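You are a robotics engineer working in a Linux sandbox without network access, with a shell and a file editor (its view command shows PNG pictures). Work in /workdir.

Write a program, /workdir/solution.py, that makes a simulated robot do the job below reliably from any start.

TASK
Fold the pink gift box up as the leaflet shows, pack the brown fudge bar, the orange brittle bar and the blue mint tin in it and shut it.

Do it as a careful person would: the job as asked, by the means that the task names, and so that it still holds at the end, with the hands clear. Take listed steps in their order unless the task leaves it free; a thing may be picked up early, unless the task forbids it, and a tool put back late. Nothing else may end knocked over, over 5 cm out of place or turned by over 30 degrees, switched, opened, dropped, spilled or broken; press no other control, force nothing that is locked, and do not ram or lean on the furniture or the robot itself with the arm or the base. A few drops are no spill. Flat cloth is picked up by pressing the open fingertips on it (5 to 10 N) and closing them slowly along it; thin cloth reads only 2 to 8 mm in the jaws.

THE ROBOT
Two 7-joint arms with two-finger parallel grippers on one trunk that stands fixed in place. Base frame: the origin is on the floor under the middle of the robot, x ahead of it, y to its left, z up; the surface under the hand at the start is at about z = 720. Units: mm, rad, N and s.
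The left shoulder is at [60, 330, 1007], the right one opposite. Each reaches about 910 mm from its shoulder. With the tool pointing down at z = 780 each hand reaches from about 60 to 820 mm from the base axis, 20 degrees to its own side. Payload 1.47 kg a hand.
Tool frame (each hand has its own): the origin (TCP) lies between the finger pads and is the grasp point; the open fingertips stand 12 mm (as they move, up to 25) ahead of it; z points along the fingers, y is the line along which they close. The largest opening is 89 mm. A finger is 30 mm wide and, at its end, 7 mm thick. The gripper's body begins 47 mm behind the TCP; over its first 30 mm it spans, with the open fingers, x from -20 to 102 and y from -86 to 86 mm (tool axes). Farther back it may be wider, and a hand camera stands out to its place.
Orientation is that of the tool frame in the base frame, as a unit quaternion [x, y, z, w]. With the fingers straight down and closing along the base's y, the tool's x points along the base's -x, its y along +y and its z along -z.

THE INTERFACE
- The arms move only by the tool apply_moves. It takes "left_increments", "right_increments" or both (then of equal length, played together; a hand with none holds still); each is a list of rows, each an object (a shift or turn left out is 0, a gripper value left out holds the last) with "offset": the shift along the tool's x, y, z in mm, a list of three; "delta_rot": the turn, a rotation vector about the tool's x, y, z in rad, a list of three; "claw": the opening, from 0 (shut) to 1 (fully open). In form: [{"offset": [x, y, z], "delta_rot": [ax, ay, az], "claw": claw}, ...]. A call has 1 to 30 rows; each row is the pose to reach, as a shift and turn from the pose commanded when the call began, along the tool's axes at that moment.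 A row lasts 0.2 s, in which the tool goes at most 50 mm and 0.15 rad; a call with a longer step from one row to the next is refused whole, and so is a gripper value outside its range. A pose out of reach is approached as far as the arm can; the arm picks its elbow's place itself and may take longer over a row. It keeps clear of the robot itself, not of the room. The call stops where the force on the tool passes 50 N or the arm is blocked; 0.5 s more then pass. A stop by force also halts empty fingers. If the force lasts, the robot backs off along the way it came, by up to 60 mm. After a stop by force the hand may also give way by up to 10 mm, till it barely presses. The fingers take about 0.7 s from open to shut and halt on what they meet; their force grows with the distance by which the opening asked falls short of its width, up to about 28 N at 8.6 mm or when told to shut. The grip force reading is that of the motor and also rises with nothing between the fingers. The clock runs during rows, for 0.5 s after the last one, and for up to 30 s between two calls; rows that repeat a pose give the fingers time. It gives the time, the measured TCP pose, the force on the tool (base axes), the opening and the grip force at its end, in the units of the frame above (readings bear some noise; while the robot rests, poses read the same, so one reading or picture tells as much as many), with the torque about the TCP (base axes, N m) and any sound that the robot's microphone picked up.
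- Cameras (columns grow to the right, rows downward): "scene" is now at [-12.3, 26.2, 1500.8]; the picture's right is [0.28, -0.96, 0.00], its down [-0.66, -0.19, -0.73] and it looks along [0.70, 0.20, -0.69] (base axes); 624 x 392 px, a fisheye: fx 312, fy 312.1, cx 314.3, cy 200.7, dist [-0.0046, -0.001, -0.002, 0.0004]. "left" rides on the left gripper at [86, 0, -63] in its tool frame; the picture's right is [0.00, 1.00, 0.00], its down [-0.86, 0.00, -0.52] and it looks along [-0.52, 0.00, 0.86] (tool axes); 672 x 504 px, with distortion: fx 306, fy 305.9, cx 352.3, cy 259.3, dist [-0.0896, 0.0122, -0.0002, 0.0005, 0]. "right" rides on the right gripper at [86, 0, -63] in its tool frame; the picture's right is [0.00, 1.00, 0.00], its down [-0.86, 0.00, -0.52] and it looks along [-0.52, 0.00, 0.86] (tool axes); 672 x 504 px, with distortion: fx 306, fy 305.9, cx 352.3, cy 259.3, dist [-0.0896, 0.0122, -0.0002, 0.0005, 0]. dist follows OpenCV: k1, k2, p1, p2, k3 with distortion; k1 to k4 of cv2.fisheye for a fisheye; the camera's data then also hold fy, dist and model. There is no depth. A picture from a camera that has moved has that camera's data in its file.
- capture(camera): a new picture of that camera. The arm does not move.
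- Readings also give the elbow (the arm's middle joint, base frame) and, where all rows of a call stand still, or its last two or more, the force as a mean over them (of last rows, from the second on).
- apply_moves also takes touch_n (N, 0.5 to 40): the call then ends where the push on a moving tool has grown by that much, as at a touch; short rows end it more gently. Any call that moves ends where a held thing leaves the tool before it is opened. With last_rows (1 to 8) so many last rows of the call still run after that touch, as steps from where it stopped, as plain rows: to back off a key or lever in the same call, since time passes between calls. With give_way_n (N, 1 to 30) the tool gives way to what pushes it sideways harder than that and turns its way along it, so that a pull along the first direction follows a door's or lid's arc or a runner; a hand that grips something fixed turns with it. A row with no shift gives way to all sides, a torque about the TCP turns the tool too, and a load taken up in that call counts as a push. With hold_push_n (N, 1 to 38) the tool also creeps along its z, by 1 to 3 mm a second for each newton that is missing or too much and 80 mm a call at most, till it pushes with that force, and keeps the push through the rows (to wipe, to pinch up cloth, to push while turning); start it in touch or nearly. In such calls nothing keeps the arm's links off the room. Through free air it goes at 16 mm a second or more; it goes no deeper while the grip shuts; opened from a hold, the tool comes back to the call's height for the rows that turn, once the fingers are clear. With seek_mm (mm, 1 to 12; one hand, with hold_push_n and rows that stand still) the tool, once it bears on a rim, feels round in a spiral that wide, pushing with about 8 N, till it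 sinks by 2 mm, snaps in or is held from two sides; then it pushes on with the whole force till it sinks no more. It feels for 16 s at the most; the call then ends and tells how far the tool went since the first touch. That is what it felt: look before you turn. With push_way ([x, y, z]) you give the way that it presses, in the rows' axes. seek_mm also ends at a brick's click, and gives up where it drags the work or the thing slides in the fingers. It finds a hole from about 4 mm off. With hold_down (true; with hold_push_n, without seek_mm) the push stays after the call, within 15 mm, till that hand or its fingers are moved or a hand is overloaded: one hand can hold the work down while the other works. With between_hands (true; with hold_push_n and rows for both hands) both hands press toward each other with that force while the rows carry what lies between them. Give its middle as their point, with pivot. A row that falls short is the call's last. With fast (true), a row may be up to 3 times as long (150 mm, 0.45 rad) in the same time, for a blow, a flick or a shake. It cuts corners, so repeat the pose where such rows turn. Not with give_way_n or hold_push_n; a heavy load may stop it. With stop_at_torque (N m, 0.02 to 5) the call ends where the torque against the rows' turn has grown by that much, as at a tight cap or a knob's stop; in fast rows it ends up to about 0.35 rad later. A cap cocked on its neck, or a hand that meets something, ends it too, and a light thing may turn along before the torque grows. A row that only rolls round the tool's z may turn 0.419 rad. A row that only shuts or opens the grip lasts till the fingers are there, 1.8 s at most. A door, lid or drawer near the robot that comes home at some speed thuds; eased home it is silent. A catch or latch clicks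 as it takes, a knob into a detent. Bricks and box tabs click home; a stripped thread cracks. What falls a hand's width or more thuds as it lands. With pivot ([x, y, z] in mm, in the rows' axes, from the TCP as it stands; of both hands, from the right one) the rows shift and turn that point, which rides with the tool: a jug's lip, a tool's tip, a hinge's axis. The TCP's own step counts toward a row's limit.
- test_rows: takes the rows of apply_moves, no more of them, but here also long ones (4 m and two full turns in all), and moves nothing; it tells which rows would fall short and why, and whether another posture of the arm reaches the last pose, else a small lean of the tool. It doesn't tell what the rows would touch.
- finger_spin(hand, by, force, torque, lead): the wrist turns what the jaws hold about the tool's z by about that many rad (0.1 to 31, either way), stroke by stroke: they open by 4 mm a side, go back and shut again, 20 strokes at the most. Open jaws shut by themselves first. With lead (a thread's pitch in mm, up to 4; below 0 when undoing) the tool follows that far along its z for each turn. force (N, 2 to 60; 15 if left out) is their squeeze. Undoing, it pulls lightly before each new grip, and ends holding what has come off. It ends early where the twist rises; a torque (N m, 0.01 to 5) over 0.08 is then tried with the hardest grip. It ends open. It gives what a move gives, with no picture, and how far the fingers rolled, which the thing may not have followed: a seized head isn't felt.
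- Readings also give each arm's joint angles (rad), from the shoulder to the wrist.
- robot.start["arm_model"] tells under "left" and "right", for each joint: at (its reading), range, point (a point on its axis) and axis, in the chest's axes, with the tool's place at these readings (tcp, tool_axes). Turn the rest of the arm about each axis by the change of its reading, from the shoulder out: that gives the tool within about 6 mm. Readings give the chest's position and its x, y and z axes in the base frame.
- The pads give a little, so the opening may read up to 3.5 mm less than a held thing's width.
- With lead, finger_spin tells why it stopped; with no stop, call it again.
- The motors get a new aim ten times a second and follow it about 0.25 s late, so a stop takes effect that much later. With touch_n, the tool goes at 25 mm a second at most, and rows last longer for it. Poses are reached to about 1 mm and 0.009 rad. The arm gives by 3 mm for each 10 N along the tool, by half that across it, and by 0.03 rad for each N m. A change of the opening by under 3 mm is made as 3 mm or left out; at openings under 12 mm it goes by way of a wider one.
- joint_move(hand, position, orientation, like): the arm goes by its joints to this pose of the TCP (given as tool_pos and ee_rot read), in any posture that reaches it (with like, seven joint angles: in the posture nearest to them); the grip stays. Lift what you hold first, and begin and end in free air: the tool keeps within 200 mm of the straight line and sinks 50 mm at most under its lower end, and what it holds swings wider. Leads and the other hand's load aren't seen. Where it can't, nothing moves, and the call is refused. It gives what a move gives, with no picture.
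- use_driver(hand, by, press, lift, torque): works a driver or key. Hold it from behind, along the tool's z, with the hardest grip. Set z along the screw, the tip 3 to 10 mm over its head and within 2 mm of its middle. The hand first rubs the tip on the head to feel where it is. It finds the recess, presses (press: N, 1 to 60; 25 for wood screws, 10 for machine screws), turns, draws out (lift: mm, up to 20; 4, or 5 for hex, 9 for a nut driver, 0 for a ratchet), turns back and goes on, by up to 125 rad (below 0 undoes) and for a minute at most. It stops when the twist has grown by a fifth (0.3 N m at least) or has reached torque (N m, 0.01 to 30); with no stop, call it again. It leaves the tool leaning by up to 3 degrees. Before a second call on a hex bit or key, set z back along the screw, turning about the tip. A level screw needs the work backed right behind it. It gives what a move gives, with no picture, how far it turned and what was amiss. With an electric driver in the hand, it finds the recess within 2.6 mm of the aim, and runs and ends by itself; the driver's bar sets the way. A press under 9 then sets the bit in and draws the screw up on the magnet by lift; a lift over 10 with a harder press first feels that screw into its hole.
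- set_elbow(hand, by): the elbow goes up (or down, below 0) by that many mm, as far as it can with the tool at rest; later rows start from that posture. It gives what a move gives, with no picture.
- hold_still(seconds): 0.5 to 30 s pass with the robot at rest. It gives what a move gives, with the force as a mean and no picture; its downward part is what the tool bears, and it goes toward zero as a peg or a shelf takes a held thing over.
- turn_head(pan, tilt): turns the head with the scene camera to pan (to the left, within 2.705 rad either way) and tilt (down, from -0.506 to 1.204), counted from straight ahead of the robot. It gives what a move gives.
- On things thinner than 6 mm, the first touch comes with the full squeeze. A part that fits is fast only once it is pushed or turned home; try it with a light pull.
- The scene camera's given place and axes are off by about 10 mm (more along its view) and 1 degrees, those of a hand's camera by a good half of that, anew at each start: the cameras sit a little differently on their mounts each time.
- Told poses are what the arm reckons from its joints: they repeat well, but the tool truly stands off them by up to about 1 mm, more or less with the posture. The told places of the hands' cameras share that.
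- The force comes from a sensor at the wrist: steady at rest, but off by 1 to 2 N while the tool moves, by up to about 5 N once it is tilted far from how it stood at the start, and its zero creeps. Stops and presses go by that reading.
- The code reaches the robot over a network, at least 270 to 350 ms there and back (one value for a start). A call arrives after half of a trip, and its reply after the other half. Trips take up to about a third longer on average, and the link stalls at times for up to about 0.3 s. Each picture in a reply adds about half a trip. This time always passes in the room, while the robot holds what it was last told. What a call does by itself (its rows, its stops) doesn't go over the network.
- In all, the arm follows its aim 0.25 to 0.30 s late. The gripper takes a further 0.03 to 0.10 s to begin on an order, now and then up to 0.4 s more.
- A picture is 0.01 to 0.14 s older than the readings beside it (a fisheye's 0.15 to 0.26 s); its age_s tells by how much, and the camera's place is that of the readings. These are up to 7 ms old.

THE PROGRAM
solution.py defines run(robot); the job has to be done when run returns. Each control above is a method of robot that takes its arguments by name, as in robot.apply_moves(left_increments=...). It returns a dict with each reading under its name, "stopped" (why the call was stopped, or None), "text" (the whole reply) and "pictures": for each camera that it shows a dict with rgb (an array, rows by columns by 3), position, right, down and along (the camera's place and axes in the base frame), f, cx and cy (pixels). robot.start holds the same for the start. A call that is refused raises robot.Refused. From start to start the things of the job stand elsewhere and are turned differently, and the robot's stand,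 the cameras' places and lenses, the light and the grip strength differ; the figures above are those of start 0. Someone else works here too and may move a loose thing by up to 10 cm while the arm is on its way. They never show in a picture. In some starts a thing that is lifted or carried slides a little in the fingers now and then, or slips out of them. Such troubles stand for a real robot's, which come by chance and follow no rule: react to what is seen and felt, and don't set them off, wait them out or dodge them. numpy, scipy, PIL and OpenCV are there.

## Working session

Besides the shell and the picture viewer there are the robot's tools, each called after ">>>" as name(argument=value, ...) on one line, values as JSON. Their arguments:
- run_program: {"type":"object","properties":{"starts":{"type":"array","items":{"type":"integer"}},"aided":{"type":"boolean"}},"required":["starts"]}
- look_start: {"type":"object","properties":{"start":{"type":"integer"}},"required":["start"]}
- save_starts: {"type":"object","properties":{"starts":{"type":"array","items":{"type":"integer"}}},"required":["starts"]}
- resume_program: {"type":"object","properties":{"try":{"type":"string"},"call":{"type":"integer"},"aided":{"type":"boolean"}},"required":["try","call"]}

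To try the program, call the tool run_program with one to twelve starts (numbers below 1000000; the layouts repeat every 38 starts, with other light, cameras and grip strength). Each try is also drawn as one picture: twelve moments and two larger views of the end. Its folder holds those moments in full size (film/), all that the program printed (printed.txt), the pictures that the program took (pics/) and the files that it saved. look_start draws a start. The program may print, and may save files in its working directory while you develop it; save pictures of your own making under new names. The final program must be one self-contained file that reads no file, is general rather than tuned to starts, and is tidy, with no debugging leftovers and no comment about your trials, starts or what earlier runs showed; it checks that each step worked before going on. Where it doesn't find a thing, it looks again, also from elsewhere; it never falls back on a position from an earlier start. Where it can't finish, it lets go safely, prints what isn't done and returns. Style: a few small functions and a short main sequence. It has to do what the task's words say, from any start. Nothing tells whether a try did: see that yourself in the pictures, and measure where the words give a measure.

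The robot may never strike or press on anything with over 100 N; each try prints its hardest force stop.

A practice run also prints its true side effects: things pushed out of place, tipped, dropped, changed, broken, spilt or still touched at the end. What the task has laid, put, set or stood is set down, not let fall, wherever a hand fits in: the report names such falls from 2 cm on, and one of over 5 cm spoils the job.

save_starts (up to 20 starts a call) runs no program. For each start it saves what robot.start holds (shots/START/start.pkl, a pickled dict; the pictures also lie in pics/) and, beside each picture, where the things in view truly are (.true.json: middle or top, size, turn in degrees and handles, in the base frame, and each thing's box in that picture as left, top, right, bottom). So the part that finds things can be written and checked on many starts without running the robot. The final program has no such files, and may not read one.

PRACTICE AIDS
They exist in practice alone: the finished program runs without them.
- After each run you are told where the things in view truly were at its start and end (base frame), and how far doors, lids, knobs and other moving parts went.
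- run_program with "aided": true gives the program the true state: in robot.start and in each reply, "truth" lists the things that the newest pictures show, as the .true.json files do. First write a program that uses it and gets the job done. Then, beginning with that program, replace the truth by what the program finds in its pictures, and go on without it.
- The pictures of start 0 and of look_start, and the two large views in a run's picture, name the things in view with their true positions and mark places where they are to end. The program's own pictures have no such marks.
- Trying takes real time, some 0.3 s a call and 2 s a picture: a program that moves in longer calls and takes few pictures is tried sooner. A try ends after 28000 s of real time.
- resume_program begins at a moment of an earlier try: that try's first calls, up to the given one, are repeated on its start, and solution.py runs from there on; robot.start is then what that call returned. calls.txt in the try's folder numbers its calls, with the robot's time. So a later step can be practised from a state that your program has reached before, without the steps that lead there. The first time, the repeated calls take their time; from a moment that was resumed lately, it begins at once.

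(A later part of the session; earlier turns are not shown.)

```bash
cd /workdir && sed -n 1,380p dev/p4.py
```

```text
# ---------------------------------------------------------------- looking

class Job:
    """The robot and what it knows of the scene."""

    def __init__(self, robot):
        self.robot, self.reading = robot, robot.start
        self.arms = [Arm(self, side) for side in ("left", "right")]
        self.cameras = dict.fromkeys(MOUNT_DOUBT, (np.zeros(6), None))
        self.box = Box(0, 0, 0)
        self.table = clearest(Table(self.glance(pan)) for pan in (0.3, 0))

    def call(self, name, **arguments):
        try:
            self.reading = {**self.reading, **getattr(self.robot, name)(**arguments)}
        except self.robot.Refused as refusal:
            raise Failed(refusal) from None
        return self.reading

    def hands(self):
        """The arm at the box's front and the arm at its lid."""
        return self.arms[::self.box.mirror]

    def clear_height(self):
        return max(90, np.vstack(self.box.outlines())[:, 2].max() - TABLE_Z + 35)

    def look(self, *cameras):
        return [View(c, self.call("capture", camera=c)["pictures"][c], *self.cameras[c]) for c in cameras or self.cameras]

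    def glance(self, pan):
        self.call("turn_head", pan=pan, tilt=0.95)
        return self.look("scene")[0]

    def adopt(self, box, views):
        """Keep the box's place, and the cameras' mounts and whites, that these views gave."""
        self.box, self.cameras = box, {view.camera: (view.mount, view.white) for view in views}

    def overviews(self):
        """Views of the whole table, from one set of places after another."""
        for pan, place in ((0, PARKING), (-0.3, (560, 200, 0)), (0.3, (330, 220, 160))):
            for arm in self.arms:
                arm.park(place)
            yield [self.glance(pan), *self.look("left", "right")]


def find_table(job):
    """Look at the table again, with the arms out of the way."""
    for views in job.overviews():
        table = Table(views[0])
        if table.score > 0.4:
            job.table = table
            return
    raise Failed("the table was not found")


def find_box(job):
    """Search the table for the box, as far folded as it is; returns the views that show it."""
    flat = not any(job.box.angles.values())
    for views in job.overviews():
        box = search_box(views[0], job.box, job.box.yaw + (np.arange(0, 360, 4) if flat else np.arange(-60, 61, 4)))
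        box = fit_box(views, box, PANELS, reaches=(30, 30, 20, 12, 8, 5, 3, 2), calibrate=flat)
        if is_shown(views, box):
            job.adopt(box, views)
            return views
    raise Failed("the box was not found")


def find_sweets(job, names, overviews):
    """Search the table for these sweets, in one overview after another till all of them show clearly."""
    found = {name: Sweet(name) for name in names}
    for views in overviews:
        for name in names:
            fits = [fit_sweet(view, name, near) for near in spot_sweet(views, name, job.table) for view in views]
            found[name] = clearest([found[name], *(fit for fit in fits if job.table.room(fit.middle) > -15)])
        if all(sweet.score > 0.6 for sweet in found.values()):
            break
    for sweet in found.values():
        if sweet.score < 0.35:
            raise Failed(f"the {sweet.name} was not found")
    return list(found.values())


def see_sweet(job, arm, sweet):
    """The sweet as the hand's camera shows it, close to where it is thought to be."""
    sweet = fit_sweet(job.look(arm.side)[0], sweet.name, sweet.middle)
    if sweet.score < 0.35:
        raise Failed(f"the {sweet.name} is not under the hand")
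    return sweet


def survey(job):
    """Learn how the cameras sit on their mounts, from views of the blank from all sides."""
    views = job.look("scene")
    for arm, end in zip(job.hands(), (-1, 1)):
        for x, y, height, camera in ((0, 150, 140, 90), (-30, 70, 220, 180), (0, 30, 90, 270)):
            arm.hover(finger_pose(job.box, (x, 43 + y * end, height), pointing(camera * end)))
            views += job.look(arm.side)
        arm.park()
    box = fit_box(views, job.box, PANELS, reaches=(16, 12, 8, 5, 3, 2, 2), calibrate=True)
    if not all(is_shown([view], box) for view in views):
        raise Failed("the blank moved")
    job.adopt(box, views)


def stand_back(job):
    """Take each hand to its own end of the box."""
    for arm in sorted(job.arms, key=lambda arm: arm.aim.position[2]):
        arm.rise(job.clear_height())
    for arm, y, camera in zip(job.hands(), (-130, 150), (270, 90)):
        arm.hover(finger_pose(job.box, (0, y, 140), pointing(camera)))


def stand_over(job):
    """Take one hand, open, over the box and the other away."""
    fore, aft = job.hands()
    aft.park()
    fore.hover(finger_pose(job.box, (0, -10, 140), pointing(270)))
    fore.grip(OPEN)


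def see_box(job, stand, folds=()):
    """Update the box's place and these folds from a stand, searching for it if it has gone; returns the views."""
    for _ in range(3):
        stand(job)
        views = job.look()
        box = read_folds(views, job.box, folds)
        if is_shown(views, box):
            job.box = box
            return views
        find_box(job)
    raise Failed("the box could not be made out")


def check_box(job, *cameras):
    """Make sure that the box still lies where it was last seen."""
    views = job.look(*cameras)
    box = fit_box(views, job.box, PANELS)
    if not is_shown(views, box) or np.linalg.norm(box.origin - job.box.origin) > 8 or abs(box.yaw - job.box.yaw) > 4:
        raise Failed("the box has moved")


def achieve(job, what, action, folds, done):
    """Repeat the action till it has run through and the pictures show the folds' angles as done."""
    for _ in range(4):
        trouble = None
        try:
            action()
        except Failed as reason:
            trouble = reason
        see_box(job, stand_back, folds)
        if not trouble and done(*(job.box.angles[name] for fold in folds for name in fold)):
            return
        print(f"Trying again to {what}: {trouble or 'the card did not stay so'}")
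    raise Failed(f"could not {what}")


# ---------------------------------------------------------------- moving the sweets

def grasp_pose(name, middle, camera, lean):
    """The pose that holds a sweet low on its sides, the wrist leaning away from the camera."""
    axes = pointing(camera, lean, camera + 180)
    height = max(9, 3.5 + 4.5 * cos(lean) + FINGER * sin(abs(lean)))
    return Pose(middle + height * UP - (tip_length(SWEETS[name]["width"]) - 4.5) * axes[:, 2], axes)


def way_round_lid(job, start, goal):
    """Stops, at most 200 mm apart, on a way from start to goal that passes beside a raised lid."""
    x, y, _ = job.box.to_box(start)
    aside = np.copysign(150, x)
    corners = [(max(x, aside, key=abs), y, 0), (aside, 0, 0)] if y > 20 and job.box.angles["back"] > 5 else []
    way = [start]
    for point in *map(job.box.to_base, corners), goal:
        way += list(np.linspace(way[-1], point, int(np.linalg.norm(point - way[-1]) / 200 + 1.99))[1:])
    return way


def crowding(pose, width, points):
    """From 0 to 1, how much these points are in the way of a hand that is open for that width."""
    x, y, z = ((points - pose.position) @ pose.axes).T
    fingers = (z < 25) & (abs(x) < 20) & (abs(y) < width / 2 + 30 - 0.45 * z)
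    body = (abs(x) < 45) & (abs(y) < 90) | (abs(x - 55) < 55) & (abs(y) < 35)
    return min(1, np.sum(np.where(z < -40, body, fingers)) / 20)


def plan_carry(job, sweet, goal, cameras):
    """The arm and its poses that bring the sweet to goal most easily, ending with the camera on one of these sides."""
    way = way_round_lid(job, sweet.middle, goal)
    sides = range(0, 360, 30) if sweet.name == "mint tin" else (sweet.yaw, sweet.yaw + 180)
    rims = place_points(job.box, *RIMS[:2])
    rims = rims[rims[:, 2] > TABLE_Z + 2 * CARD]

    def hindrance(pose):
        return 3 * crowding(pose, SWEETS[sweet.name]["width"], rims)

    def plan(arm, lean):
        def best_roll(middle, bearing, choice):
            poses = {wrap(camera - bearing): grasp_pose(sweet.name, middle, camera, lean) for camera in choice}
            return min(poses, key=lambda roll: abs(roll) / 400 + arm.posture(poses[roll])[0] + hindrance(poses[roll]))

        bearings = azimuth((way - arm.shoulder).T)
        rolls = np.linspace(best_roll(way[0], bearings[0], sides), best_roll(goal, bearings[-1], cameras), len(way))
        poses = [grasp_pose(sweet.name, *stop, lean) for stop in zip(way, bearings + rolls)]
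        effort = arm.effort([*poses, lifted(poses[0], job.clear_height())])
        return effort + hindrance(poses[0]) + abs(lean - 3) / 30, arm, poses

    return min((plan(arm, lean) for arm in job.arms for lean in (0, 20, -20, 35)), key=lambda plan: plan[0])[1:]


def pick_up(job, arm, sweet, pose):
    """Look at the sweet from above the planned pose and take it where it really lies; returns the pose of the grip."""
    size = SWEETS[sweet.name]
    arm.hover(pose)
    arm.glide([lifted(pose, 70)._replace(width=size["width"] + 24)] * 3)
    seen = see_sweet(job, arm, sweet)
    twist = turn(UP, wrap(seen.yaw - sweet.yaw, 180))
    pose = Pose(seen.middle + twist @ (pose.position - sweet.middle), twist @ pose.axes)
    for spare in (24, 7):
        arm.glide([lifted(pose, 50)._replace(width=size["width"] + spare)] * 2)
        if arm.lower(pose):
            break
    else:
        raise Failed(f"the fingers have no room beside the {sweet.name}")
    again = see_sweet(job, arm, seen)
    if np.linalg.norm(again.middle - seen.middle) > 12 or abs(wrap(again.yaw - seen.yaw, 180)) > 12:
        raise Failed(f"the {sweet.name} has moved")
    arm.grip(size["grip"])
    if not holds(arm, sweet.name):
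        arm.grip(size["width"] + spare)
        raise Failed(f"the {sweet.name} was not gripped")
    return pose


def holds(arm, name):
    return arm.read("finger_force") > 1 and abs(arm.read("width") - SWEETS[name]["width"]) < 3


def check_hold(arm, name):
    if not holds(arm, name):
        raise Failed(f"the {name} slipped out")


def bring(arm, name, poses):
    """Take the held sweet through the poses, low over the table, to above the last of them."""
    for pose in poses:
        arm.hover(pose, 75)
        check_hold(arm, name)


def set_down(arm, name, pose):
    """Lower the sweet to the pose, feeling for room beside it if something is in the way."""
    along = unit(pose.axes[:, 0] * [1, 1, 0])
    for aside in (0, 3, -3, 6, -6):
        goal = shifted(pose, aside * along - UP)
        arm.glide([shifted(goal, 46 * UP)], 12)
        if arm.lower(goal, 13):
            return
        check_hold(arm, name)
    raise Failed(f"there is no room for the {name}")


def put_back(arm, name, poses):
    """Take the sweet back through the poses as far as that goes, and down till it bears on something."""
    with suppress(Failed):
        bring(arm, name, poses)
    floor = shifted(arm.aim, (poses[-1].position - arm.aim.position) * UP)
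    for _ in range(3):
        if not holds(arm, name) or arm.lower(floor, 13):
            return


def carry(job, sweet, goal, cameras):
    """Take the sweet to goal and let go; if it cannot be set down there, put it back."""
    arm, poses = plan_carry(job, sweet, goal, cameras)
    poses[0] = pick_up(job, arm, sweet, poses[0])
    try:
        bring(arm, sweet.name, poses[1:])
        if goal[2] > TABLE_Z:
            check_box(job, arm.side)
        set_down(arm, sweet.name, poses[-1])
    except Failed:
        if holds(arm, sweet.name):
            put_back(arm, sweet.name, poses[-2::-1])
        raise
    finally:
        arm.grip(SWEETS[sweet.name]["width"] + 6)


# ---------------------------------------------------------------- laying the blank ready

BLANK_MIDDLE = np.array([0, 43.0, 0])
BLANK_AREA = np.c_[np.argwhere(footprint(Box(0, 0, 0)))[::3] - 60.0] @ np.eye(2, 3) * CELL
FINGER_ROOM = np.array([(x * s, y, 0) for s in (1, -1) for x, y in ((165, 15), (136, -55), (40, -183), (153, 158), (13, 273))])
Shove = namedtuple("Shove", "cost arm poses force boxes")


def work_place(job):
    """Where the blank should lie: across the robot's middle, within reach and with room round it."""
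    places = []
    spots = grid((530, 0), 220, 10.0, 0).reshape(-1, 1, 3)
    for across, skew in product((0, 180), range(-30, 31, 5)):
        box = Box(0, 0, across + skew)
        fore, aft = (arm.shoulder for arm in job.arms[::box.mirror])
        arms = (spots + box.to_base([(-125, -62, 0), (-40, 15, 0), (-145, 15, 0), (133, 158, 0)]) - [fore, fore, aft, aft])[..., :2]
        reach = np.linalg.norm(arms, axis=2).max(1)
        roll = np.abs(wrap(azimuth(box.axes[:, 0]) - azimuth(arms[:, 3].T)))
        wall = job.table.to_wall(spots + box.to_base([(0, -290, 0), (0, 360, 0)])).min(1)
        free = job.table.free(spots + box.to_base(FINGER_ROOM)).min(1)
        cost = (((spots[:, 0, :2] - [530, -20 * box.mirror]) / [40, 70]) ** 2).sum(1) + (skew / 14) ** 2
        cost += np.maximum([reach - 690, 3 * (roll - 157), 40 - wall, 5 - free], 0).sum(0) / 5
        places.append((cost.min() + abs(wrap(across - job.box.yaw)) / 25, *spots[cost.argmin(), 0, :2], box.yaw))
    return Box(*min(places)[1:])


def plan_shove(job, points, along, force, boxes):
    """The easiest way to take shut fingers, pressing down with their width along an azimuth, through the points."""
    shoves = []
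    for arm in job.arms:
        for camera in (along, along + 180):
            poses = [Pose(point + tip_length(0) * UP, pointing(camera), 0) for point in points]
            cost = arm.effort([lifted(poses[0], 90), poses[0], poses[-1], lifted(poses[-1], 90)]) + abs(wrap(camera - azimuth(points[0] - arm.shoulder))) / 600
            shoves.append(Shove(cost, arm, poses, force, boxes))
    return min(shoves, key=lambda shove: shove.cost)


def plan_drag(job, box, shift):
    """Under a light press the blank follows the fingers for most of their way, without turning."""
    start = box.to_base(BLANK_MIDDLE + CARD * UP) - 0.2 * shift
    boxes = [box.changed(shift * part) for part in np.linspace(0, 1, 5)]
    return plan_shove(job, [start, start + shift / 0.8], azimuth(shift), 6, boxes)


def plan_spin(job, box, angle, edge):
    """Pushed on an edge near one end, the blank turns about a point toward the other."""
    lever = edge[1] - BLANK_MIDDLE[1]
    side = np.sign(angle * lever) * box.mirror
    pivot = box.to_base(BLANK_MIDDLE - [0, 105**2 / lever, 0])
    start, finger = box.to_base([(side * (edge[0] + gap), edge[1], 0) for gap in (FINGER + 18, FINGER)])
    angles = np.linspace(0, angle, 8)
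    points = np.array([start] + [pivot + turn(UP, a) @ (finger - pivot) for a in angles])
    boxes = [Box(*(pivot + turn(UP, a) @ (box.origin - pivot))[:2], box.yaw + a) for a in angles]
    shove = plan_shove(job, points, box.yaw + angle / 2, 4, boxes)
    tight = min(job.table.free(points).min() - 25, job.table.room(boxes[-1].to_base(BLANK_MIDDLE)) - 100,
                job.table.cloth.query(swept_area(boxes))[0].min() - 15, job.table.to_wall(swept_area(boxes)).min() - 25, 0)
    return shove._replace(cost=shove.cost - tight / 5)


def swept_area(boxes):
    return np.vstack([box.to_base(BLANK_AREA) for box in boxes])


def plan_route(job, goal):
    """Shoves that take the blank to goal: turning wherever there is room for it, else dragging."""
    def remaining(box):
        return goal.to_base(BLANK_MIDDLE) - box.to_base(BLANK_MIDDLE)

    box, route = job.box, []
    while len(route) < 8:
        angle, distance = np.clip(wrap(goal.yaw - box.yaw), -50, 50), np.linalg.norm(remaining(box))
        spins = [plan_spin(job, box, angle, edge) for edge in ((109, 157), (77, -125)) if abs(angle) > 5]
        spins = [spin for spin in spins if spin.cost < 1 or distance < 16]
        if spins:
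            route.append(min(spins, key=lambda spin: 100 * spin.cost + np.linalg.norm(remaining(spin.boxes[-1]))))
        elif distance >= 16:
            route.append(plan_drag(job, box, remaining(box) * min(1, 170 / distance)))
        else:
            break
        box = route[-1].boxes[-1]
    return route


def put_aside(job, sweets, area):
    """Carry one sweet that lies in the area to a free place; returns whether there was one."""
    area = KDTree(area * [1, 1, 0] + TABLE_Z * UP)
    for sweet in sweets:
        size = SWEETS[sweet.name]
        spine = sweet.middle + np.outer([-0.5, 0, 0.5], heading(sweet.yaw)) * (size["length"] - size["width"])
        if area.query(spine)[0].min() < 34:
            spots = AREA[::2, ::2].reshape(-1, 3)
```

```bash
cd /workdir && sed -n 381,730p dev/p4.py
```

```text
            reach = np.min([np.linalg.norm((spots - arm.shoulder)[:, :2], axis=1) for arm in job.arms], 0)
            gaps = [area.query(spots)[0] - 75, job.table.free(spots) - 55, job.table.room(spots) - 70, job.table.to_wall(spots) - 140, 790 - reach, reach - 280]
            gaps += [np.linalg.norm(spots - other.middle, axis=1) - 115 for other in sweets if other is not sweet]
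            cost = np.linalg.norm(spots - sweet.middle, axis=1) + 150 * (reach > 690) - 30 * np.minimum(gaps, 0).sum(0)
            carry(job, sweet, spots[cost.argmin()], range(0, 360, 30))
            return True
    return False


def shove_blank(job, shove):
    arm, first = shove.arm, shove.poses[0]
    arm.hover(first)
    arm.press(first, shove.force)
    arm.push([shifted(arm.aim, pose.position - first.position) for pose in shove.poses[1:]], shove.force, -UP, 8)


def lay_ready(job):
    """Put aside the sweets that are in the way and slide the blank to where both hands can work on it."""
    find_table(job)
    goal = None
    for _ in range(20):
        sweets = find_sweets(job, SWEETS, chain([find_box(job)], job.overviews()))
        goal = goal or work_place(job)
        route = plan_route(job, goal)
        boxes = [job.box] + [box for shove in route for box in shove.boxes]
        fingers = [pose.position for shove in route for pose in shove.poses]
        try:
            if put_aside(job, sweets, np.vstack([swept_area(boxes), boxes[-1].to_base(FINGER_ROOM), *fingers])):
                continue
            if not route:
                return survey(job)
            shove_blank(job, route[0])
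        except Failed as reason:
            print(f"Trying again to lay the blank ready: {reason}")
    raise Failed("could not lay the blank ready")


# ---------------------------------------------------------------- folding

Hold = namedtuple("Hold", "x y camera lean toward force bias", defaults=[(0, 0, 0)])
CREASES = {
    "far side": ((-81.5, 15), Hold(35, -10, 90, 25, 270, 33, (-5, 0, 0))),
    "near side": ((81.5, 15), Hold(-35, -10, 90, 25, 270, 33, (5, 0, 0))),
    "far wing": ((-77, 158), Hold(35, 133, 90, 25, 270, 33, (-5, 0, 0))),
    "near wing": ((77, 158), Hold(-35, 133, 90, 25, 270, 33, (5, 0, 0))),
    "flap": ((0, 198.6), Hold(0, 118, 180, 22, 270, 33, (0, 5, 0))),
}


def pinned(job, worker, start, hold):
    """Bring the worker over its start, look once more, and have the other hand pin the card down."""
    holder = next(arm for arm in job.arms if arm is not worker)
    axes = pointing(hold.camera, hold.lean, hold.toward)
    lowest = -np.sign(axes[2, :2].round(1)) * [FINGER, 4]
    pose = finger_pose(job.box, (hold.x, hold.y, CARD), axes, lowest)
    worker.hover(start)
    holder.hover(pose)
    check_box(job, worker.side, holder.side)
    return holder.holding(pose, hold.force, job.box.axes @ hold.bias)


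def crease(job, name, angle, seconds):
    """Get under the panel's edge, turn the panel over to that angle and keep it there for a while."""
    hinge, hold = CREASES[name]
    arm, length, out = job.hands()[1], PANELS[name]["length"], PANELS[name]["out"]
    radius = 0.75 * length

    def on_back(a):
        return np.array([radius * cos(a) + 1.5 * sin(a), 2 + radius * sin(a) - 1.5 * cos(a)])

    stroke = Stroke(arm, job.box, hinge, out)
    with pinned(job, arm, stroke.pose(length + 9, 0), hold):
        if job.box.angles[name] < 20:
            stroke.pry(length, 15, 38)
        else:
            arm.descend(stroke.pose(length + 14, 4))
        under = [(length * cos(a) - 4, 1 + length * (sin(a) - sin(14))) for a in range(14, 55, 5)]
        stroke.drive([(length + 1, 1), *under], 40)
        stroke.drive([(6, 0.65 * length), *map(on_back, np.linspace(90, angle, 7))], 5)
        aim = on_back(angle)
        for _ in range(3):
            if azimuth(stroke.place() - [0, 2]) > azimuth(on_back(angle - 3) - [0, 2]) or np.linalg.norm(arm.force()) > 22:
                break
            aim += on_back(angle) - stroke.place()
            stroke.drive([aim] * 2, 3)
        job.call("hold_still", seconds=seconds)
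        stroke.glide([*map(on_back, np.linspace(angle, 90, 5)), (length, radius), (length, 60)], 8)


def fold_sides(job):
    for side in ("far", "near"):
        fold = {f"{side} side": 95, f"{side} front ear": -42, f"{side} back ear": -42}
        achieve(job, f"fold the {side} side up", lambda: crease(job, f"{side} side", 156, 8),
                [fold], lambda wall, *ears: wall > 86)


def sweep_ears(job, end):
    """Sweep both ears at the front (-1) or back (1) end far into the box, lifting their tips over the slots."""
    arm = job.hands()[end > 0]
    hold = Hold(0, -85, 90, 20, 270, 15) if end > 0 else Hold(0, 110, 270, 20, 90, 15)

    def behind(side, a):
        along, face = np.array([-side * sin(a), end * cos(a), 0]), np.array([side * cos(a), end * sin(a), 0])
        lean = np.interp(a, (-30, 45, 110, 152), (0, 30, 30, 0)) * (end < 0)
        height = 6 + np.interp(a, (-30, 55, 110, 152), (0, 1.5, 6, 1)) * (end < 0)
        tip = [81.5 * side, 53.2 * end, height] + 33 * along + face * (1.5 + np.abs(face) @ [FINGER, 4, 0])
        return finger_pose(job.box, tip, pointing(180, lean, 270))

    with pinned(job, arm, behind(1, -75), hold):
        for side in (1, -1):
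            arm.glide([lifted(behind(side, -75), 60)])
            arm.descend(behind(side, -75))
            arm.drive([behind(side, a) for a in [*np.linspace(-75, 152, 17), *[152] * (10 if end > 0 else 1)]])
            arm.glide([*(behind(side, a) for a in np.linspace(152, 60, 6)), lifted(behind(side, 60), 60)])


def fold_ears(job):
    for name, end in (("back", 1), ("front", -1)):
        achieve(job, f"fold the {name} ears in", lambda: sweep_ears(job, end),
                [{f"{side} {name} ear": 85} for side in ("near", "far")], lambda *ears: min(ears) > 60)


def roll_front(job, arm):
    """Raise the front wall, roll its top over the ears and press the inner wall down part of the way."""
    if sum(job.box.angles[name] for name in ("front", "top", "inner")) < 25:
        Stroke(arm, job.box, (10, -99), 270).pry(40.5, 13, 52)
    stroke = Stroke(arm, job.box, (-42, 0), 270)
    rising = [(56.6 + 78 * cos(a), 78 * sin(a) - 9) for a in np.linspace(9, 60, 10)]
    stroke.drive([(153, 3), (141, 1), (137, 1), *rising, (74, 61), (57, 61), (40, 60)], 6)
    stroke.drive([(20, 54), (-5, 43), (-2, 28), (3, 20), (8, 15)], 5)
    job.call("hold_still", seconds=3)
    stroke.glide([(0, 24), (-3, 43), (25, 62), (45, 80), (45, 100)], 10)


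def straddle_pose(box, y, z, lean, width=None):
    """The inner fingertip at y, z; with no width given, the outer one just outside the front wall."""
    width = width or (y + 58.5) / cos(lean)
    return finger_pose(box, (-42, y, z), pointing(180, lean, 270), (0, width / 2), width)


def pinch_front(job, arm):
    """Straddle the front wall and squeeze the inner wall against it till its tabs drop into their slots."""
    start = straddle_pose(job.box, -110, 56, 35, 44)
    arm.hover(start, 100)
    arm.glide([arm.aim._replace(width=44), start], 12)
    for points in ([(-65, 59, 35, 44), (-42, 55, 35, 44), (-26, 45, 33, 42)],
                   [(-26, 33, 18), (-27.5, 20, 5), (-28, 4, 0)], [(-36, 4, 0), (-44, 4, 0), (-50, 4, 0)]):
        poses = [straddle_pose(job.box, *point) for point in points]
        if arm.move(poses, 5) and arm.move(poses[-1:], 5):
            arm.drive(poses[-1:], 5)
    arm.grip(0)
    for _ in range(10):
        if arm.read("width") > 12:
            arm.move([shifted(arm.aim, 2.5 * UP * (arm.force()[2] > -9))] * 3)
    thickness = arm.read("width")
    arm.grip(30)
    arm.rise(70)
    if not 6 < thickness <= 12:
        raise Failed("the inner wall did not go home")


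def fold_front(job):
    arm = job.hands()[0]

    def fold():
        with pinned(job, arm, Stroke(arm, job.box, (10, 0), 270).pose(149, 0), Hold(45, 25, -15, 15, 60, 33, (0, -5, 0))):
            if job.box.angles["front"] < 72:
                roll_front(job, arm)
            pinch_front(job, arm)

    locked = {"front": 89, "top": 80, "inner": 99}
    achieve(job, "lock the front wall", fold, [locked], lambda front, *rest: front > 72)
    job.box = job.box.changed(angles={**locked, "near front ear": 90, "far front ear": 90})


def fold_lid_edges(job):
    for name in ("far wing", "near wing"):
        achieve(job, f"fold the {name} in", lambda: crease(job, name, 160, 6), [{name: 96}], lambda wing: wing > 89)
    achieve(job, "fold the flap in", lambda: crease(job, "flap", 104, 0.5), [{"flap": 58}], lambda flap: flap > 35)


def lift_lid(job):
    arm = job.hands()[1]
    with pinned(job, arm, Stroke(arm, job.box, (0, 0), 90).pose(236, 0), Hold(0, -20, 270, 25, 270, 25, (0, 3, 0))):
        stroke = Stroke(arm, job.box, (0, 0), 90)
        arm.descend(stroke.pose(236, 8))
        stroke.drive([(208, 5)], 8)
        if job.box.angles["back"] + job.box.angles["lid"] < 12:
            arm.touch(stroke.pose(208, 0))
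            stroke.origin[2] += stroke.place()[1] - 0.5
            stroke.push_in([(208, 0)] * 10, 9)
            edge = stroke.place()[0]
            arm.aim = stroke.pose(edge, -2)
            stroke.push_in([(edge - 110 * (1 - cos(a)), 110 * sin(a)) for a in np.linspace(0, 22, 12)], 9)
            stroke.drive([(183, 58), (172, 72)], 6)
            stroke.glide([(195, 55), (214, 34), (214, 5)], 12)
        stroke.drive([(203, 3), (189, 4)], 8)
        stroke.drive([(182, 25), (165, 55), (135, 85), (100, 110), (60, 122), (42, 120)], 8)
        job.call("hold_still", seconds=3)
        stroke.glide([(60, 122), (110, 115), (175, 110), (200, 130), (200, 180)], 15)


def raise_lid(job):
    achieve(job, "raise the lid", lambda: lift_lid(job),
            [{"back": 34, "lid": 23}], lambda back, lid: back + lid > 38)


# ---------------------------------------------------------------- packing and shutting

SEATS = {"fudge bar": (-38, 4.5, CARD), "brittle bar": (38, 4.5, CARD), "mint tin": (0, 3, CARD)}
RIDGE_WAY = np.array([0, -sin(12), -cos(12)])
RIDGE_FORCE = 21


def spread_bars(job, arm):
    """Open the fingers between the bars, which slides them to the sides and leaves room for the tin."""
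    def between(width):
        return finger_pose(job.box, (0, 6, 5.5), pointing(270), width=width)

    arm.hover(between(0))
    arm.grip(0)
    arm.descend(between(0))
    arm.drive([between(width) for width in (8, 16, 24, 28, 32, 32, 20, 20)])


def look_inside(job):
    """The sweets that lie flat on the box's floor."""
    view = next(view for view in see_box(job, stand_over) if view.camera == job.hands()[0].side)
    inside = {}
    for name, seat in sorted(product(SEATS, SEATS), key=lambda pair: pair[0] != pair[1]):
        sweet = inside.get(name) or fit_sweet(view, name, job.box.to_base(SEATS[seat]))
        if sweet.score > 0.42 and all(np.linalg.norm(sweet.middle - other.middle) > 25 for other in inside.values()):
            inside[name] = sweet
    return inside


def is_seated(box, sweet):
    """Whether the sweet lies where it leaves room for the others and for the flap."""
    x, y, _ = box.to_box(sweet.middle) - SEATS[sweet.name]
    if sweet.name == "mint tin":
        return abs(x) < 12 and abs(y) < 18
    outward = x * np.sign(SEATS[sweet.name][0])
    return -5 < outward < 20 and -5.5 < y < 8 and abs(wrap(sweet.yaw - box.yaw - 90, 180)) < 10


def pack_next(job, name, inside):
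    """Do the next thing that this sweet needs to get to its seat."""
    seat, cameras = SEATS[name], [270]
    if name == "mint tin":
        far, near = (job.box.to_box(inside[bar].middle)[0] for bar in ("fudge bar", "brittle bar"))
        if near - far < 94:
            return spread_bars(job, job.hands()[0])
        seat, cameras = np.add(seat, [(far + near) / 2, 0, 0]), [0, 180]
    job.hands()[0].park()
    sweet = inside.get(name) or find_sweets(job, [name], job.overviews())[0]
    carry(job, sweet, job.box.to_base(seat), [azimuth(job.box.axes @ heading(a)) for a in cameras])


def pack_sweets(job):
    for _ in range(14):
        inside = look_inside(job)
        missing = [name for name in SEATS if name not in inside or not is_seated(job.box, inside[name])]
        if not missing:
            return
        try:
            pack_next(job, missing[0], inside)
        except Failed as reason:
            print(f"Trying again to pack the {missing[0]}: {reason}")
    raise Failed(f"could not pack the {missing[0]}")


def roll_lid(arm, box, lean):
    """Rock the fingers that pin the lid's ridge to that lean, which the lid then takes."""
    pivot = box.to_box(arm.aim.position + arm.aim.axes @ [7, 0, tip_length(0)])
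    now = np.degrees(np.arccos(-arm.aim.axes[2, 2]))
    leans = [*np.linspace(now, lean, int(abs(lean - now) / 2.5) + 2)[1:], lean]
    arm.push([finger_pose(box, pivot, pointing(90, a, 90), (7, 0)) for a in leans],
             RIDGE_FORCE, box.axes @ RIDGE_WAY, hold_down=True)


def close_lid(job):
    """One hand rocks the lid down by its ridge while the other tucks the flap in behind the front wall."""
    fore, aft = job.hands()
    box = job.box
    front, back = Stroke(fore, box, (0, 0), 270), Stroke(aft, box, (0, 0), 90)
    fore.hover(front.pose(75, 48.5, 30))
    aft.hover(back.pose(195, 58, 10))
    check_box(job, fore.side)
    fore.grip(0)
    front.glide([(75, 90, 30)], 30)
    fore.press(front.pose(47, 47, 30), 12, hold_down=True)
    back.glide([(195, 58, 10)], 30)
    back.drive([(120, 56, 35)], 30)
    back.drive([(52, 56, 35)], 8)
    back.drive([(39.5, 55.8, 35)], 4)
    aft.push([aft.aim] * 8, RIDGE_FORCE, box.axes @ RIDGE_WAY, hold_down=True)
    aft.relieve(RIDGE_FORCE, box.axes @ RIDGE_WAY, box.axes[:, :1])
    fore.glide([shifted(fore.aim, box.axes @ [0, -30, 20])], 10)
    roll_lid(aft, box, 23)
    tuck = [(38.1 + 23 * cos(a) + 1.5 * sin(a), 80.7 - 23 * sin(a) + 1.5 * cos(a), 10) for a in range(10, 86, 15)]
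    front.drive([(85, 90, 10), tuck[0]], 10)
    front.drive([*tuck[1:], (40.5, 52, 10)], 4)
    roll_lid(aft, box, 18)
    front.drive([(40.5, 48, 10)], 4)
    for lean in (14, 9):
        roll_lid(aft, box, lean)
    fore.drive([shifted(fore.aim, box.axes @ [0, -25, 10])], 6)
    fore.glide([shifted(fore.aim, box.axes @ [0, -45, 30])])
    for lean in (4, -2):
        roll_lid(aft, box, lean)
    aft.drive([shifted(aft.aim, 16 * UP)], 2)


def shut_box(job):
    achieve(job, "shut the box", lambda: close_lid(job),
            [{"back": 87, "lid": 95, "flap": 85}], lambda back, lid, flap: back + lid > 175)


# ---------------------------------------------------------------- the job

STEPS = {
    "lay the blank ready": lay_ready,
    "fold the sides up": fold_sides,
    "fold the ears in": fold_ears,
    "lock the front wall": fold_front,
    "fold the wings and the flap in": fold_lid_edges,
    "raise the back wall and the lid": raise_lid,
    "pack the sweets": pack_sweets,
    "shut the box": shut_box,
}


def run(robot):
    job, left = Job(robot), list(STEPS)
    try:
        while left:
            STEPS[left[0]](job)
            left.pop(0)
        print("The box is folded, packed and shut.")
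    except Failed as reason:
        print(f"Stopped: {reason}. Not done: {'; '.join(left)}.")
    for arm in job.arms:
        try:
            arm.park()
        except Failed as reason:
            print(f"The {arm.side} hand could not be taken away: {reason}")
```

```bash
cd /workdir && cat dev/dbg.py && cat dev/off.py && cat dev/ed.py && cat dev/res.py && ls && ls runs 2>/dev/null | tail -30
```

```text
# ================================================================ DEBUG
import pickle, traceback, time
np.set_printoptions(precision=1, suppress=True, linewidth=250)
TRUE, LOOKS, NPIC = {}, [], [0]
NAMES = dict(zip(SWEETS, ('brown fudge bar', 'orange brittle bar', 'blue mint tin')))
def where(n=3):
    st = [f.name for f in traceback.extract_stack() if f.name not in ('<lambda>', 'where', 'log', '__enter__', '__exit__', 'achieve', 'drive', 'move') and not f.name.startswith('d_')]
    return '/'.join(st[-n:])
def note_truth(reply):
    for t in reply.get('truth') or []: TRUE[t['name'].replace('pink gift box ', '')] = t
def true_box():
    t = TRUE['pink gift box']; b = Box(*t['centre'][:2], t['yaw'])
    side = dict(near='right', far='left') if b.mirror > 0 else dict(near='left', far='right')
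    for n in PANELS:
        k = dict(front='front wall', top='wall top', inner='inner wall', back='back wall', flap='lid flap').get(n, n)
        k = k.replace('near', side['near']).replace('far', side['far']).replace('wing', 'lid wing')
        if k in TRUE and 'now' in TRUE[k]: b.angles[n] = TRUE[k]['now']
    return b
def true_sweet(n):
    t = TRUE[NAMES[n]]; return Sweet(n, np.array(t['centre'], float) - 8 * UP, t['yaw'] * (n != 'mint tin'))
def brief(b, names=None): return ' '.join('%s=%.0f' % (''.join(w[0] for w in n.split()) if ' ' in n else n, a) for n, a in b.angles.items() if (abs(a) > .5 if names is None else n in names))
import builtins
LOG = open('log.txt', 'w')
def print(*a):
    builtins.print(*a, file=LOG, flush=True)
    if any(k in ' '.join(map(str, a[:2])) for k in ('Stopped', 'END', 'Trying', 'The ')): builtins.print(' '.join(map(str, a))[:330], flush=True)
def log(job, *a): print('%4.0f' % job.reading['clock'], *a)
O = dict(globals()); O_call, O_look, O_init = Job.call, Job.look, Job.__init__
def d_init(job, robot):
    note_truth(robot.start); O_init(job, robot); JOB.append(job)
JOB = []
def d_call(job, name, **kw):
    r = O_call(job, name, **kw); note_truth(r)
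    st = r['stopped']
    if st and 'as much as was asked' in st: st = 'touch'
    extra = [l for l in r['text'].split('\n') if 'short by' in l or 'sound' in l or 'click' in l or 'thud' in l]
    if name in ('apply_moves', 'joint_move'):
        arm = job.arms['left_increments' not in kw and kw.get('hand') != 'left']; p = arm.measured(); f = arm.force() @ job.box.axes
        line = '%4.0f   %s %s %s F%s w%.1f/%.0f %s %s' % (r['clock'], where(), arm.side[0], job.box.to_box(p.position + p.axes @ [-15, 0, tip_length(arm.read('width'))]), f, arm.read('width'), arm.read('finger_force'), st or '', extra or '')
        TRACE.write(line + ' q%s z%s\n' % (np.round(arm.read('joint angles'), 1), arm.zero)); TRACE.flush()
        if extra or st and st != 'touch': print(line)
    return r
TRACE = open('trace.txt', 'w')
def d_look(job, *cams):
    views = O_look(job, *cams)
    pics = {v.camera: {**v.picture, 'rgb': cv2.imencode('.jpg', v.picture['rgb'], [1, 97, cv2.IMWRITE_JPEG_SAMPLING_FACTOR, cv2.IMWRITE_JPEG_SAMPLING_FACTOR_444])[1]} for v in views}
    with open('looks.pkl', 'ab') as f:
        pickle.dump(dict(tag=where(4), t=job.reading['clock'], pics=pics, mounts=dict(job.cameras), box=(*job.box.origin[:2], job.box.yaw, job.box.angles), table=getattr(job, 'table', None) and vars(job.table), truth=dict(TRUE),
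                         reading={k: v for k, v in job.reading.items() if k not in ('pictures', 'truth')}), f)
    return views
Job.call, Job.look, Job.__init__ = d_call, d_look, d_init
def compare(job, tag, hinges=()):
    b = job.box
    if not TRUE: return log(job, tag, b.origin[:2], '%.1f' % b.yaw, brief(b, hinges))
    t = true_box(); log(job, tag, t.origin[:2], t.yaw, 'err', t.to_box(b.origin)[:2], '%.1f' % wrap(b.yaw - t.yaw), *(('seen', brief(b, hinges), '| true', brief(t)) if hinges else ()))
    if USE_TRUTH: job.box = t
def d_find_box(job):
    views = O['find_box'](job); compare(job, 'blank'); return views
def d_find_table(job):
    t0 = job.table; O['find_table'](job); log(job, 'table', *['%s %s %.2f' % (t.corner[:2], t.yaw, t.score) for t in (t0, job.table)])
def d_survey(job):
    try: O['survey'](job)
    except Failed as e:
        if not USE_TRUTH: raise
        print('VISION: survey', e)
    compare(job, 'survey'); print('     mounts', *[c[0] for c in job.cameras.values()])
def d_see_box(job, stand, folds=()):
    views = O['see_box'](job, stand, folds); compare(job, where(1), [n for f in folds for n in f]); return views
def d_find_sweets(job, names, *a):
    found = O['find_sweets'](job, names, *a)
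    log(job, 'sweets', *['%s%.2f%s' % (s.name[0], s.score, (s.middle - (true_sweet(s.name).middle if TRUE else 0))[:2].round()) for s in found])
    return found
def d_look_inside(job):
    r = O['look_inside'](job); log(job, 'inside', *['%s%.2f%s%d' % (n[0], s.score, job.box.to_box(s.middle)[:2].round(), wrap(s.yaw - job.box.yaw - 90, 180)) + (' t%s' % true_box().to_box(true_sweet(n).middle).round() if TRUE else '') for n, s in r.items()]); return r
def d_set_down(arm, name, pose):
    if TRUE:
        arm.job.look(arm.side); p = arm.measured(); log(arm.job, 'inhand', name, (true_sweet(name).middle + 8 * UP - p.position) @ p.axes - [0, 0, tip_length(arm.read('width'))])
    O['set_down'](arm, name, pose)
def d_see_sweet(job, arm, sweet, *a):
    try: s = O['see_sweet'](job, arm, sweet, *a)
    except Failed as e:
        if not USE_TRUTH: raise
        print('VISION', e); s = sweet
    if not TRUE: log(job, 'see', *s); return s
    t = true_sweet(s.name); log(job, 'see', s.name, '%.2f' % s.score, arm.side, t.middle, 'err', s.middle - t.middle, wrap(s.yaw - t.yaw, 180))
    return t if USE_TRUTH else s
def d_shove_blank(job, sh):
    b = sh.boxes[-1]; log(job, 'drag' if len(sh.poses) == 2 else 'spin', sh.arm.side, 'to', b.origin[:2], '%.0f' % b.yaw); O['shove_blank'](job, sh)
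def d_run(robot):
    try: O['run'](robot)
    except Exception: builtins.print(traceback.format_exc()[-700:])
    job = JOB[0]
    if TRUE:
        job.look(); t = true_box(); log(job, 'END', brief(t), *['%s%d' % (t.to_box(true_sweet(n).middle).round().astype(int), round(wrap(true_sweet(n).yaw - t.yaw - 90, 180))) for n in SWEETS])
for k in list(globals()):
    if k.startswith('d_') and k[2:] in O: globals()[k[2:]] = globals()[k]
import pickle,json,time,sys,glob
exec(''.join(open('/workdir/dev/p%d.py'%i).read() for i in (1,2,3,4)))
np.set_printoptions(precision=1,suppress=True,linewidth=200)
_d=open('/workdir/dev/dbg.py').read(); TRUE={}
exec(_d[_d.index('NAMES ='):_d.index('def where')]+_d[_d.index('def true_box'):_d.index('import builtins')])
def shot(s):
    st=pickle.load(open(f'/workdir/shots/{s}/start.pkl','rb')); T={}
    for c in ('scene','left','right'):
        for t in json.load(open(f'/workdir/shots/{s}/pics/000_{c}.true.json'))['things']: T[t['name']]=t
    return st,[View(c,st['pictures'][c],np.zeros(6)) for c in ('scene','left','right')],T
def looks(run):
    "list of dicts tag,t,pics,mounts,box,truth,reading"
    f=open(glob.glob(f'/workdir/runs/{run}/looks.pkl')[0],'rb'); L=[]
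    while f.peek(1): L.append(pickle.load(f))
    return L
def views_of(l,mounts=None): return [View(c,{**p,'rgb':cv2.imdecode(p['rgb'],1)},*(mounts or l['mounts'])[c]) for c,p in l['pics'].items()]
def truth_of(l): TRUE.clear(); TRUE.update(l['truth']); return true_box()
def draw(v,box=None,pink=False,label=''):
    im=np.uint8(np.dstack([v.pink]*3)*255) if pink else v.picture['rgb'][...,::-1].copy()
    if box:
        for p in pink_borders(v,box,PANELS)[2]: cv2.circle(im,tuple(np.int32(p*8)),6,(0,255,0),-1,cv2.LINE_AA,3)
    cv2.putText(im,label,(4,16),0,0.5,(0,255,255),1); return cv2.copyMakeBorder(im,0,504-im.shape[0],0,672-im.shape[1],0)
def sheet(ims,cols=3,sc=0.66):
    ims=[cv2.resize(i,None,fx=sc,fy=sc,interpolation=cv2.INTER_AREA) for i in ims]
    while len(ims)%cols: ims.append(ims[0]*0)
    cv2.imwrite('/workdir/pics/m.png',np.vstack([np.hstack(ims[i:i+cols]) for i in range(0,len(ims),cols)]))
def cut(s,a,b,new):
    i=s.index(a); j=s.index(b,i); return s[:i]+new+s[j:]
def rep(s,a,b):
    assert s.count(a)==1,(a,s.count(a)); return s.replace(a,b)
def load(n): return open('/workdir/dev/%s.py'%n).read()
def save(n,s): open('/workdir/dev/%s.py'%n,'w').write(s)
def r_init(job, robot):
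    f = open('/workdir/runs/%s/looks.pkl' % RUN, 'rb'); L = []
    while f.peek(1): L.append(pickle.load(f))
    l = ([l for l in L if l['t'] >= robot.start['clock'] - 0.01] or L[-1:])[0]
    job.robot, job.reading = robot, {**l['reading'], **robot.start}
    job.arms = [Arm(job, side) for side in ('left', 'right')]
    if l.get('table'): job.table = Table.__new__(Table); vars(job.table).update(l['table'])
    else: p = L[0]['pics']['scene']; job.table = Table(View('scene', {**p, 'rgb': cv2.imdecode(p['rgb'], 1)}, np.zeros(6)))
    job.cameras, job.box = l['mounts'], Box(*l['box']); JOB.append(job)
    for a in job.arms: a.width = None
    TRUE.update(l['truth']); note_truth(robot.start)
    if TRUE: job.look(); job.box = true_box()
Job.__init__ = r_init
def say(job, *a):
    job.look('left', 'right'); t = true_box(); builtins.print('%4.0f' % job.reading['clock'], *a, t.origin[:2], t.yaw, brief(t), flush=True)
def tell(arm, *a):
    p = arm.measured(); builtins.print('%4.0f' % arm.job.reading['clock'], *a, arm.job.box.to_box(p.position + p.axes @ [0, 0, tip_length(arm.read('width'))]), 'F', arm.force() @ arm.job.box.axes, 'w%.1f/%.0f' % (arm.read('width'), arm.read('finger_force')), flush=True)
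def only(*steps):
    STEPS.clear(); STEPS.update({s.__name__: s for s in steps})
__pycache__
dev
dev_042
dev_048
pics
runs
shots
show.py
solution.py
start0
042_start2
042_start21
042_start25
042_start30
043_start2
044_start2
045_start2
045_start25
048_start40
048_start49
048_start50
048_start61
048_start62
048_start68
048_start71
048_start74
049_start50
050_start50
051_start39
051_start41
051_start42
051_start43
051_start44
051_start45
051_start46
051_start47
051_start48
051_start57
051_start59
051_start73
```

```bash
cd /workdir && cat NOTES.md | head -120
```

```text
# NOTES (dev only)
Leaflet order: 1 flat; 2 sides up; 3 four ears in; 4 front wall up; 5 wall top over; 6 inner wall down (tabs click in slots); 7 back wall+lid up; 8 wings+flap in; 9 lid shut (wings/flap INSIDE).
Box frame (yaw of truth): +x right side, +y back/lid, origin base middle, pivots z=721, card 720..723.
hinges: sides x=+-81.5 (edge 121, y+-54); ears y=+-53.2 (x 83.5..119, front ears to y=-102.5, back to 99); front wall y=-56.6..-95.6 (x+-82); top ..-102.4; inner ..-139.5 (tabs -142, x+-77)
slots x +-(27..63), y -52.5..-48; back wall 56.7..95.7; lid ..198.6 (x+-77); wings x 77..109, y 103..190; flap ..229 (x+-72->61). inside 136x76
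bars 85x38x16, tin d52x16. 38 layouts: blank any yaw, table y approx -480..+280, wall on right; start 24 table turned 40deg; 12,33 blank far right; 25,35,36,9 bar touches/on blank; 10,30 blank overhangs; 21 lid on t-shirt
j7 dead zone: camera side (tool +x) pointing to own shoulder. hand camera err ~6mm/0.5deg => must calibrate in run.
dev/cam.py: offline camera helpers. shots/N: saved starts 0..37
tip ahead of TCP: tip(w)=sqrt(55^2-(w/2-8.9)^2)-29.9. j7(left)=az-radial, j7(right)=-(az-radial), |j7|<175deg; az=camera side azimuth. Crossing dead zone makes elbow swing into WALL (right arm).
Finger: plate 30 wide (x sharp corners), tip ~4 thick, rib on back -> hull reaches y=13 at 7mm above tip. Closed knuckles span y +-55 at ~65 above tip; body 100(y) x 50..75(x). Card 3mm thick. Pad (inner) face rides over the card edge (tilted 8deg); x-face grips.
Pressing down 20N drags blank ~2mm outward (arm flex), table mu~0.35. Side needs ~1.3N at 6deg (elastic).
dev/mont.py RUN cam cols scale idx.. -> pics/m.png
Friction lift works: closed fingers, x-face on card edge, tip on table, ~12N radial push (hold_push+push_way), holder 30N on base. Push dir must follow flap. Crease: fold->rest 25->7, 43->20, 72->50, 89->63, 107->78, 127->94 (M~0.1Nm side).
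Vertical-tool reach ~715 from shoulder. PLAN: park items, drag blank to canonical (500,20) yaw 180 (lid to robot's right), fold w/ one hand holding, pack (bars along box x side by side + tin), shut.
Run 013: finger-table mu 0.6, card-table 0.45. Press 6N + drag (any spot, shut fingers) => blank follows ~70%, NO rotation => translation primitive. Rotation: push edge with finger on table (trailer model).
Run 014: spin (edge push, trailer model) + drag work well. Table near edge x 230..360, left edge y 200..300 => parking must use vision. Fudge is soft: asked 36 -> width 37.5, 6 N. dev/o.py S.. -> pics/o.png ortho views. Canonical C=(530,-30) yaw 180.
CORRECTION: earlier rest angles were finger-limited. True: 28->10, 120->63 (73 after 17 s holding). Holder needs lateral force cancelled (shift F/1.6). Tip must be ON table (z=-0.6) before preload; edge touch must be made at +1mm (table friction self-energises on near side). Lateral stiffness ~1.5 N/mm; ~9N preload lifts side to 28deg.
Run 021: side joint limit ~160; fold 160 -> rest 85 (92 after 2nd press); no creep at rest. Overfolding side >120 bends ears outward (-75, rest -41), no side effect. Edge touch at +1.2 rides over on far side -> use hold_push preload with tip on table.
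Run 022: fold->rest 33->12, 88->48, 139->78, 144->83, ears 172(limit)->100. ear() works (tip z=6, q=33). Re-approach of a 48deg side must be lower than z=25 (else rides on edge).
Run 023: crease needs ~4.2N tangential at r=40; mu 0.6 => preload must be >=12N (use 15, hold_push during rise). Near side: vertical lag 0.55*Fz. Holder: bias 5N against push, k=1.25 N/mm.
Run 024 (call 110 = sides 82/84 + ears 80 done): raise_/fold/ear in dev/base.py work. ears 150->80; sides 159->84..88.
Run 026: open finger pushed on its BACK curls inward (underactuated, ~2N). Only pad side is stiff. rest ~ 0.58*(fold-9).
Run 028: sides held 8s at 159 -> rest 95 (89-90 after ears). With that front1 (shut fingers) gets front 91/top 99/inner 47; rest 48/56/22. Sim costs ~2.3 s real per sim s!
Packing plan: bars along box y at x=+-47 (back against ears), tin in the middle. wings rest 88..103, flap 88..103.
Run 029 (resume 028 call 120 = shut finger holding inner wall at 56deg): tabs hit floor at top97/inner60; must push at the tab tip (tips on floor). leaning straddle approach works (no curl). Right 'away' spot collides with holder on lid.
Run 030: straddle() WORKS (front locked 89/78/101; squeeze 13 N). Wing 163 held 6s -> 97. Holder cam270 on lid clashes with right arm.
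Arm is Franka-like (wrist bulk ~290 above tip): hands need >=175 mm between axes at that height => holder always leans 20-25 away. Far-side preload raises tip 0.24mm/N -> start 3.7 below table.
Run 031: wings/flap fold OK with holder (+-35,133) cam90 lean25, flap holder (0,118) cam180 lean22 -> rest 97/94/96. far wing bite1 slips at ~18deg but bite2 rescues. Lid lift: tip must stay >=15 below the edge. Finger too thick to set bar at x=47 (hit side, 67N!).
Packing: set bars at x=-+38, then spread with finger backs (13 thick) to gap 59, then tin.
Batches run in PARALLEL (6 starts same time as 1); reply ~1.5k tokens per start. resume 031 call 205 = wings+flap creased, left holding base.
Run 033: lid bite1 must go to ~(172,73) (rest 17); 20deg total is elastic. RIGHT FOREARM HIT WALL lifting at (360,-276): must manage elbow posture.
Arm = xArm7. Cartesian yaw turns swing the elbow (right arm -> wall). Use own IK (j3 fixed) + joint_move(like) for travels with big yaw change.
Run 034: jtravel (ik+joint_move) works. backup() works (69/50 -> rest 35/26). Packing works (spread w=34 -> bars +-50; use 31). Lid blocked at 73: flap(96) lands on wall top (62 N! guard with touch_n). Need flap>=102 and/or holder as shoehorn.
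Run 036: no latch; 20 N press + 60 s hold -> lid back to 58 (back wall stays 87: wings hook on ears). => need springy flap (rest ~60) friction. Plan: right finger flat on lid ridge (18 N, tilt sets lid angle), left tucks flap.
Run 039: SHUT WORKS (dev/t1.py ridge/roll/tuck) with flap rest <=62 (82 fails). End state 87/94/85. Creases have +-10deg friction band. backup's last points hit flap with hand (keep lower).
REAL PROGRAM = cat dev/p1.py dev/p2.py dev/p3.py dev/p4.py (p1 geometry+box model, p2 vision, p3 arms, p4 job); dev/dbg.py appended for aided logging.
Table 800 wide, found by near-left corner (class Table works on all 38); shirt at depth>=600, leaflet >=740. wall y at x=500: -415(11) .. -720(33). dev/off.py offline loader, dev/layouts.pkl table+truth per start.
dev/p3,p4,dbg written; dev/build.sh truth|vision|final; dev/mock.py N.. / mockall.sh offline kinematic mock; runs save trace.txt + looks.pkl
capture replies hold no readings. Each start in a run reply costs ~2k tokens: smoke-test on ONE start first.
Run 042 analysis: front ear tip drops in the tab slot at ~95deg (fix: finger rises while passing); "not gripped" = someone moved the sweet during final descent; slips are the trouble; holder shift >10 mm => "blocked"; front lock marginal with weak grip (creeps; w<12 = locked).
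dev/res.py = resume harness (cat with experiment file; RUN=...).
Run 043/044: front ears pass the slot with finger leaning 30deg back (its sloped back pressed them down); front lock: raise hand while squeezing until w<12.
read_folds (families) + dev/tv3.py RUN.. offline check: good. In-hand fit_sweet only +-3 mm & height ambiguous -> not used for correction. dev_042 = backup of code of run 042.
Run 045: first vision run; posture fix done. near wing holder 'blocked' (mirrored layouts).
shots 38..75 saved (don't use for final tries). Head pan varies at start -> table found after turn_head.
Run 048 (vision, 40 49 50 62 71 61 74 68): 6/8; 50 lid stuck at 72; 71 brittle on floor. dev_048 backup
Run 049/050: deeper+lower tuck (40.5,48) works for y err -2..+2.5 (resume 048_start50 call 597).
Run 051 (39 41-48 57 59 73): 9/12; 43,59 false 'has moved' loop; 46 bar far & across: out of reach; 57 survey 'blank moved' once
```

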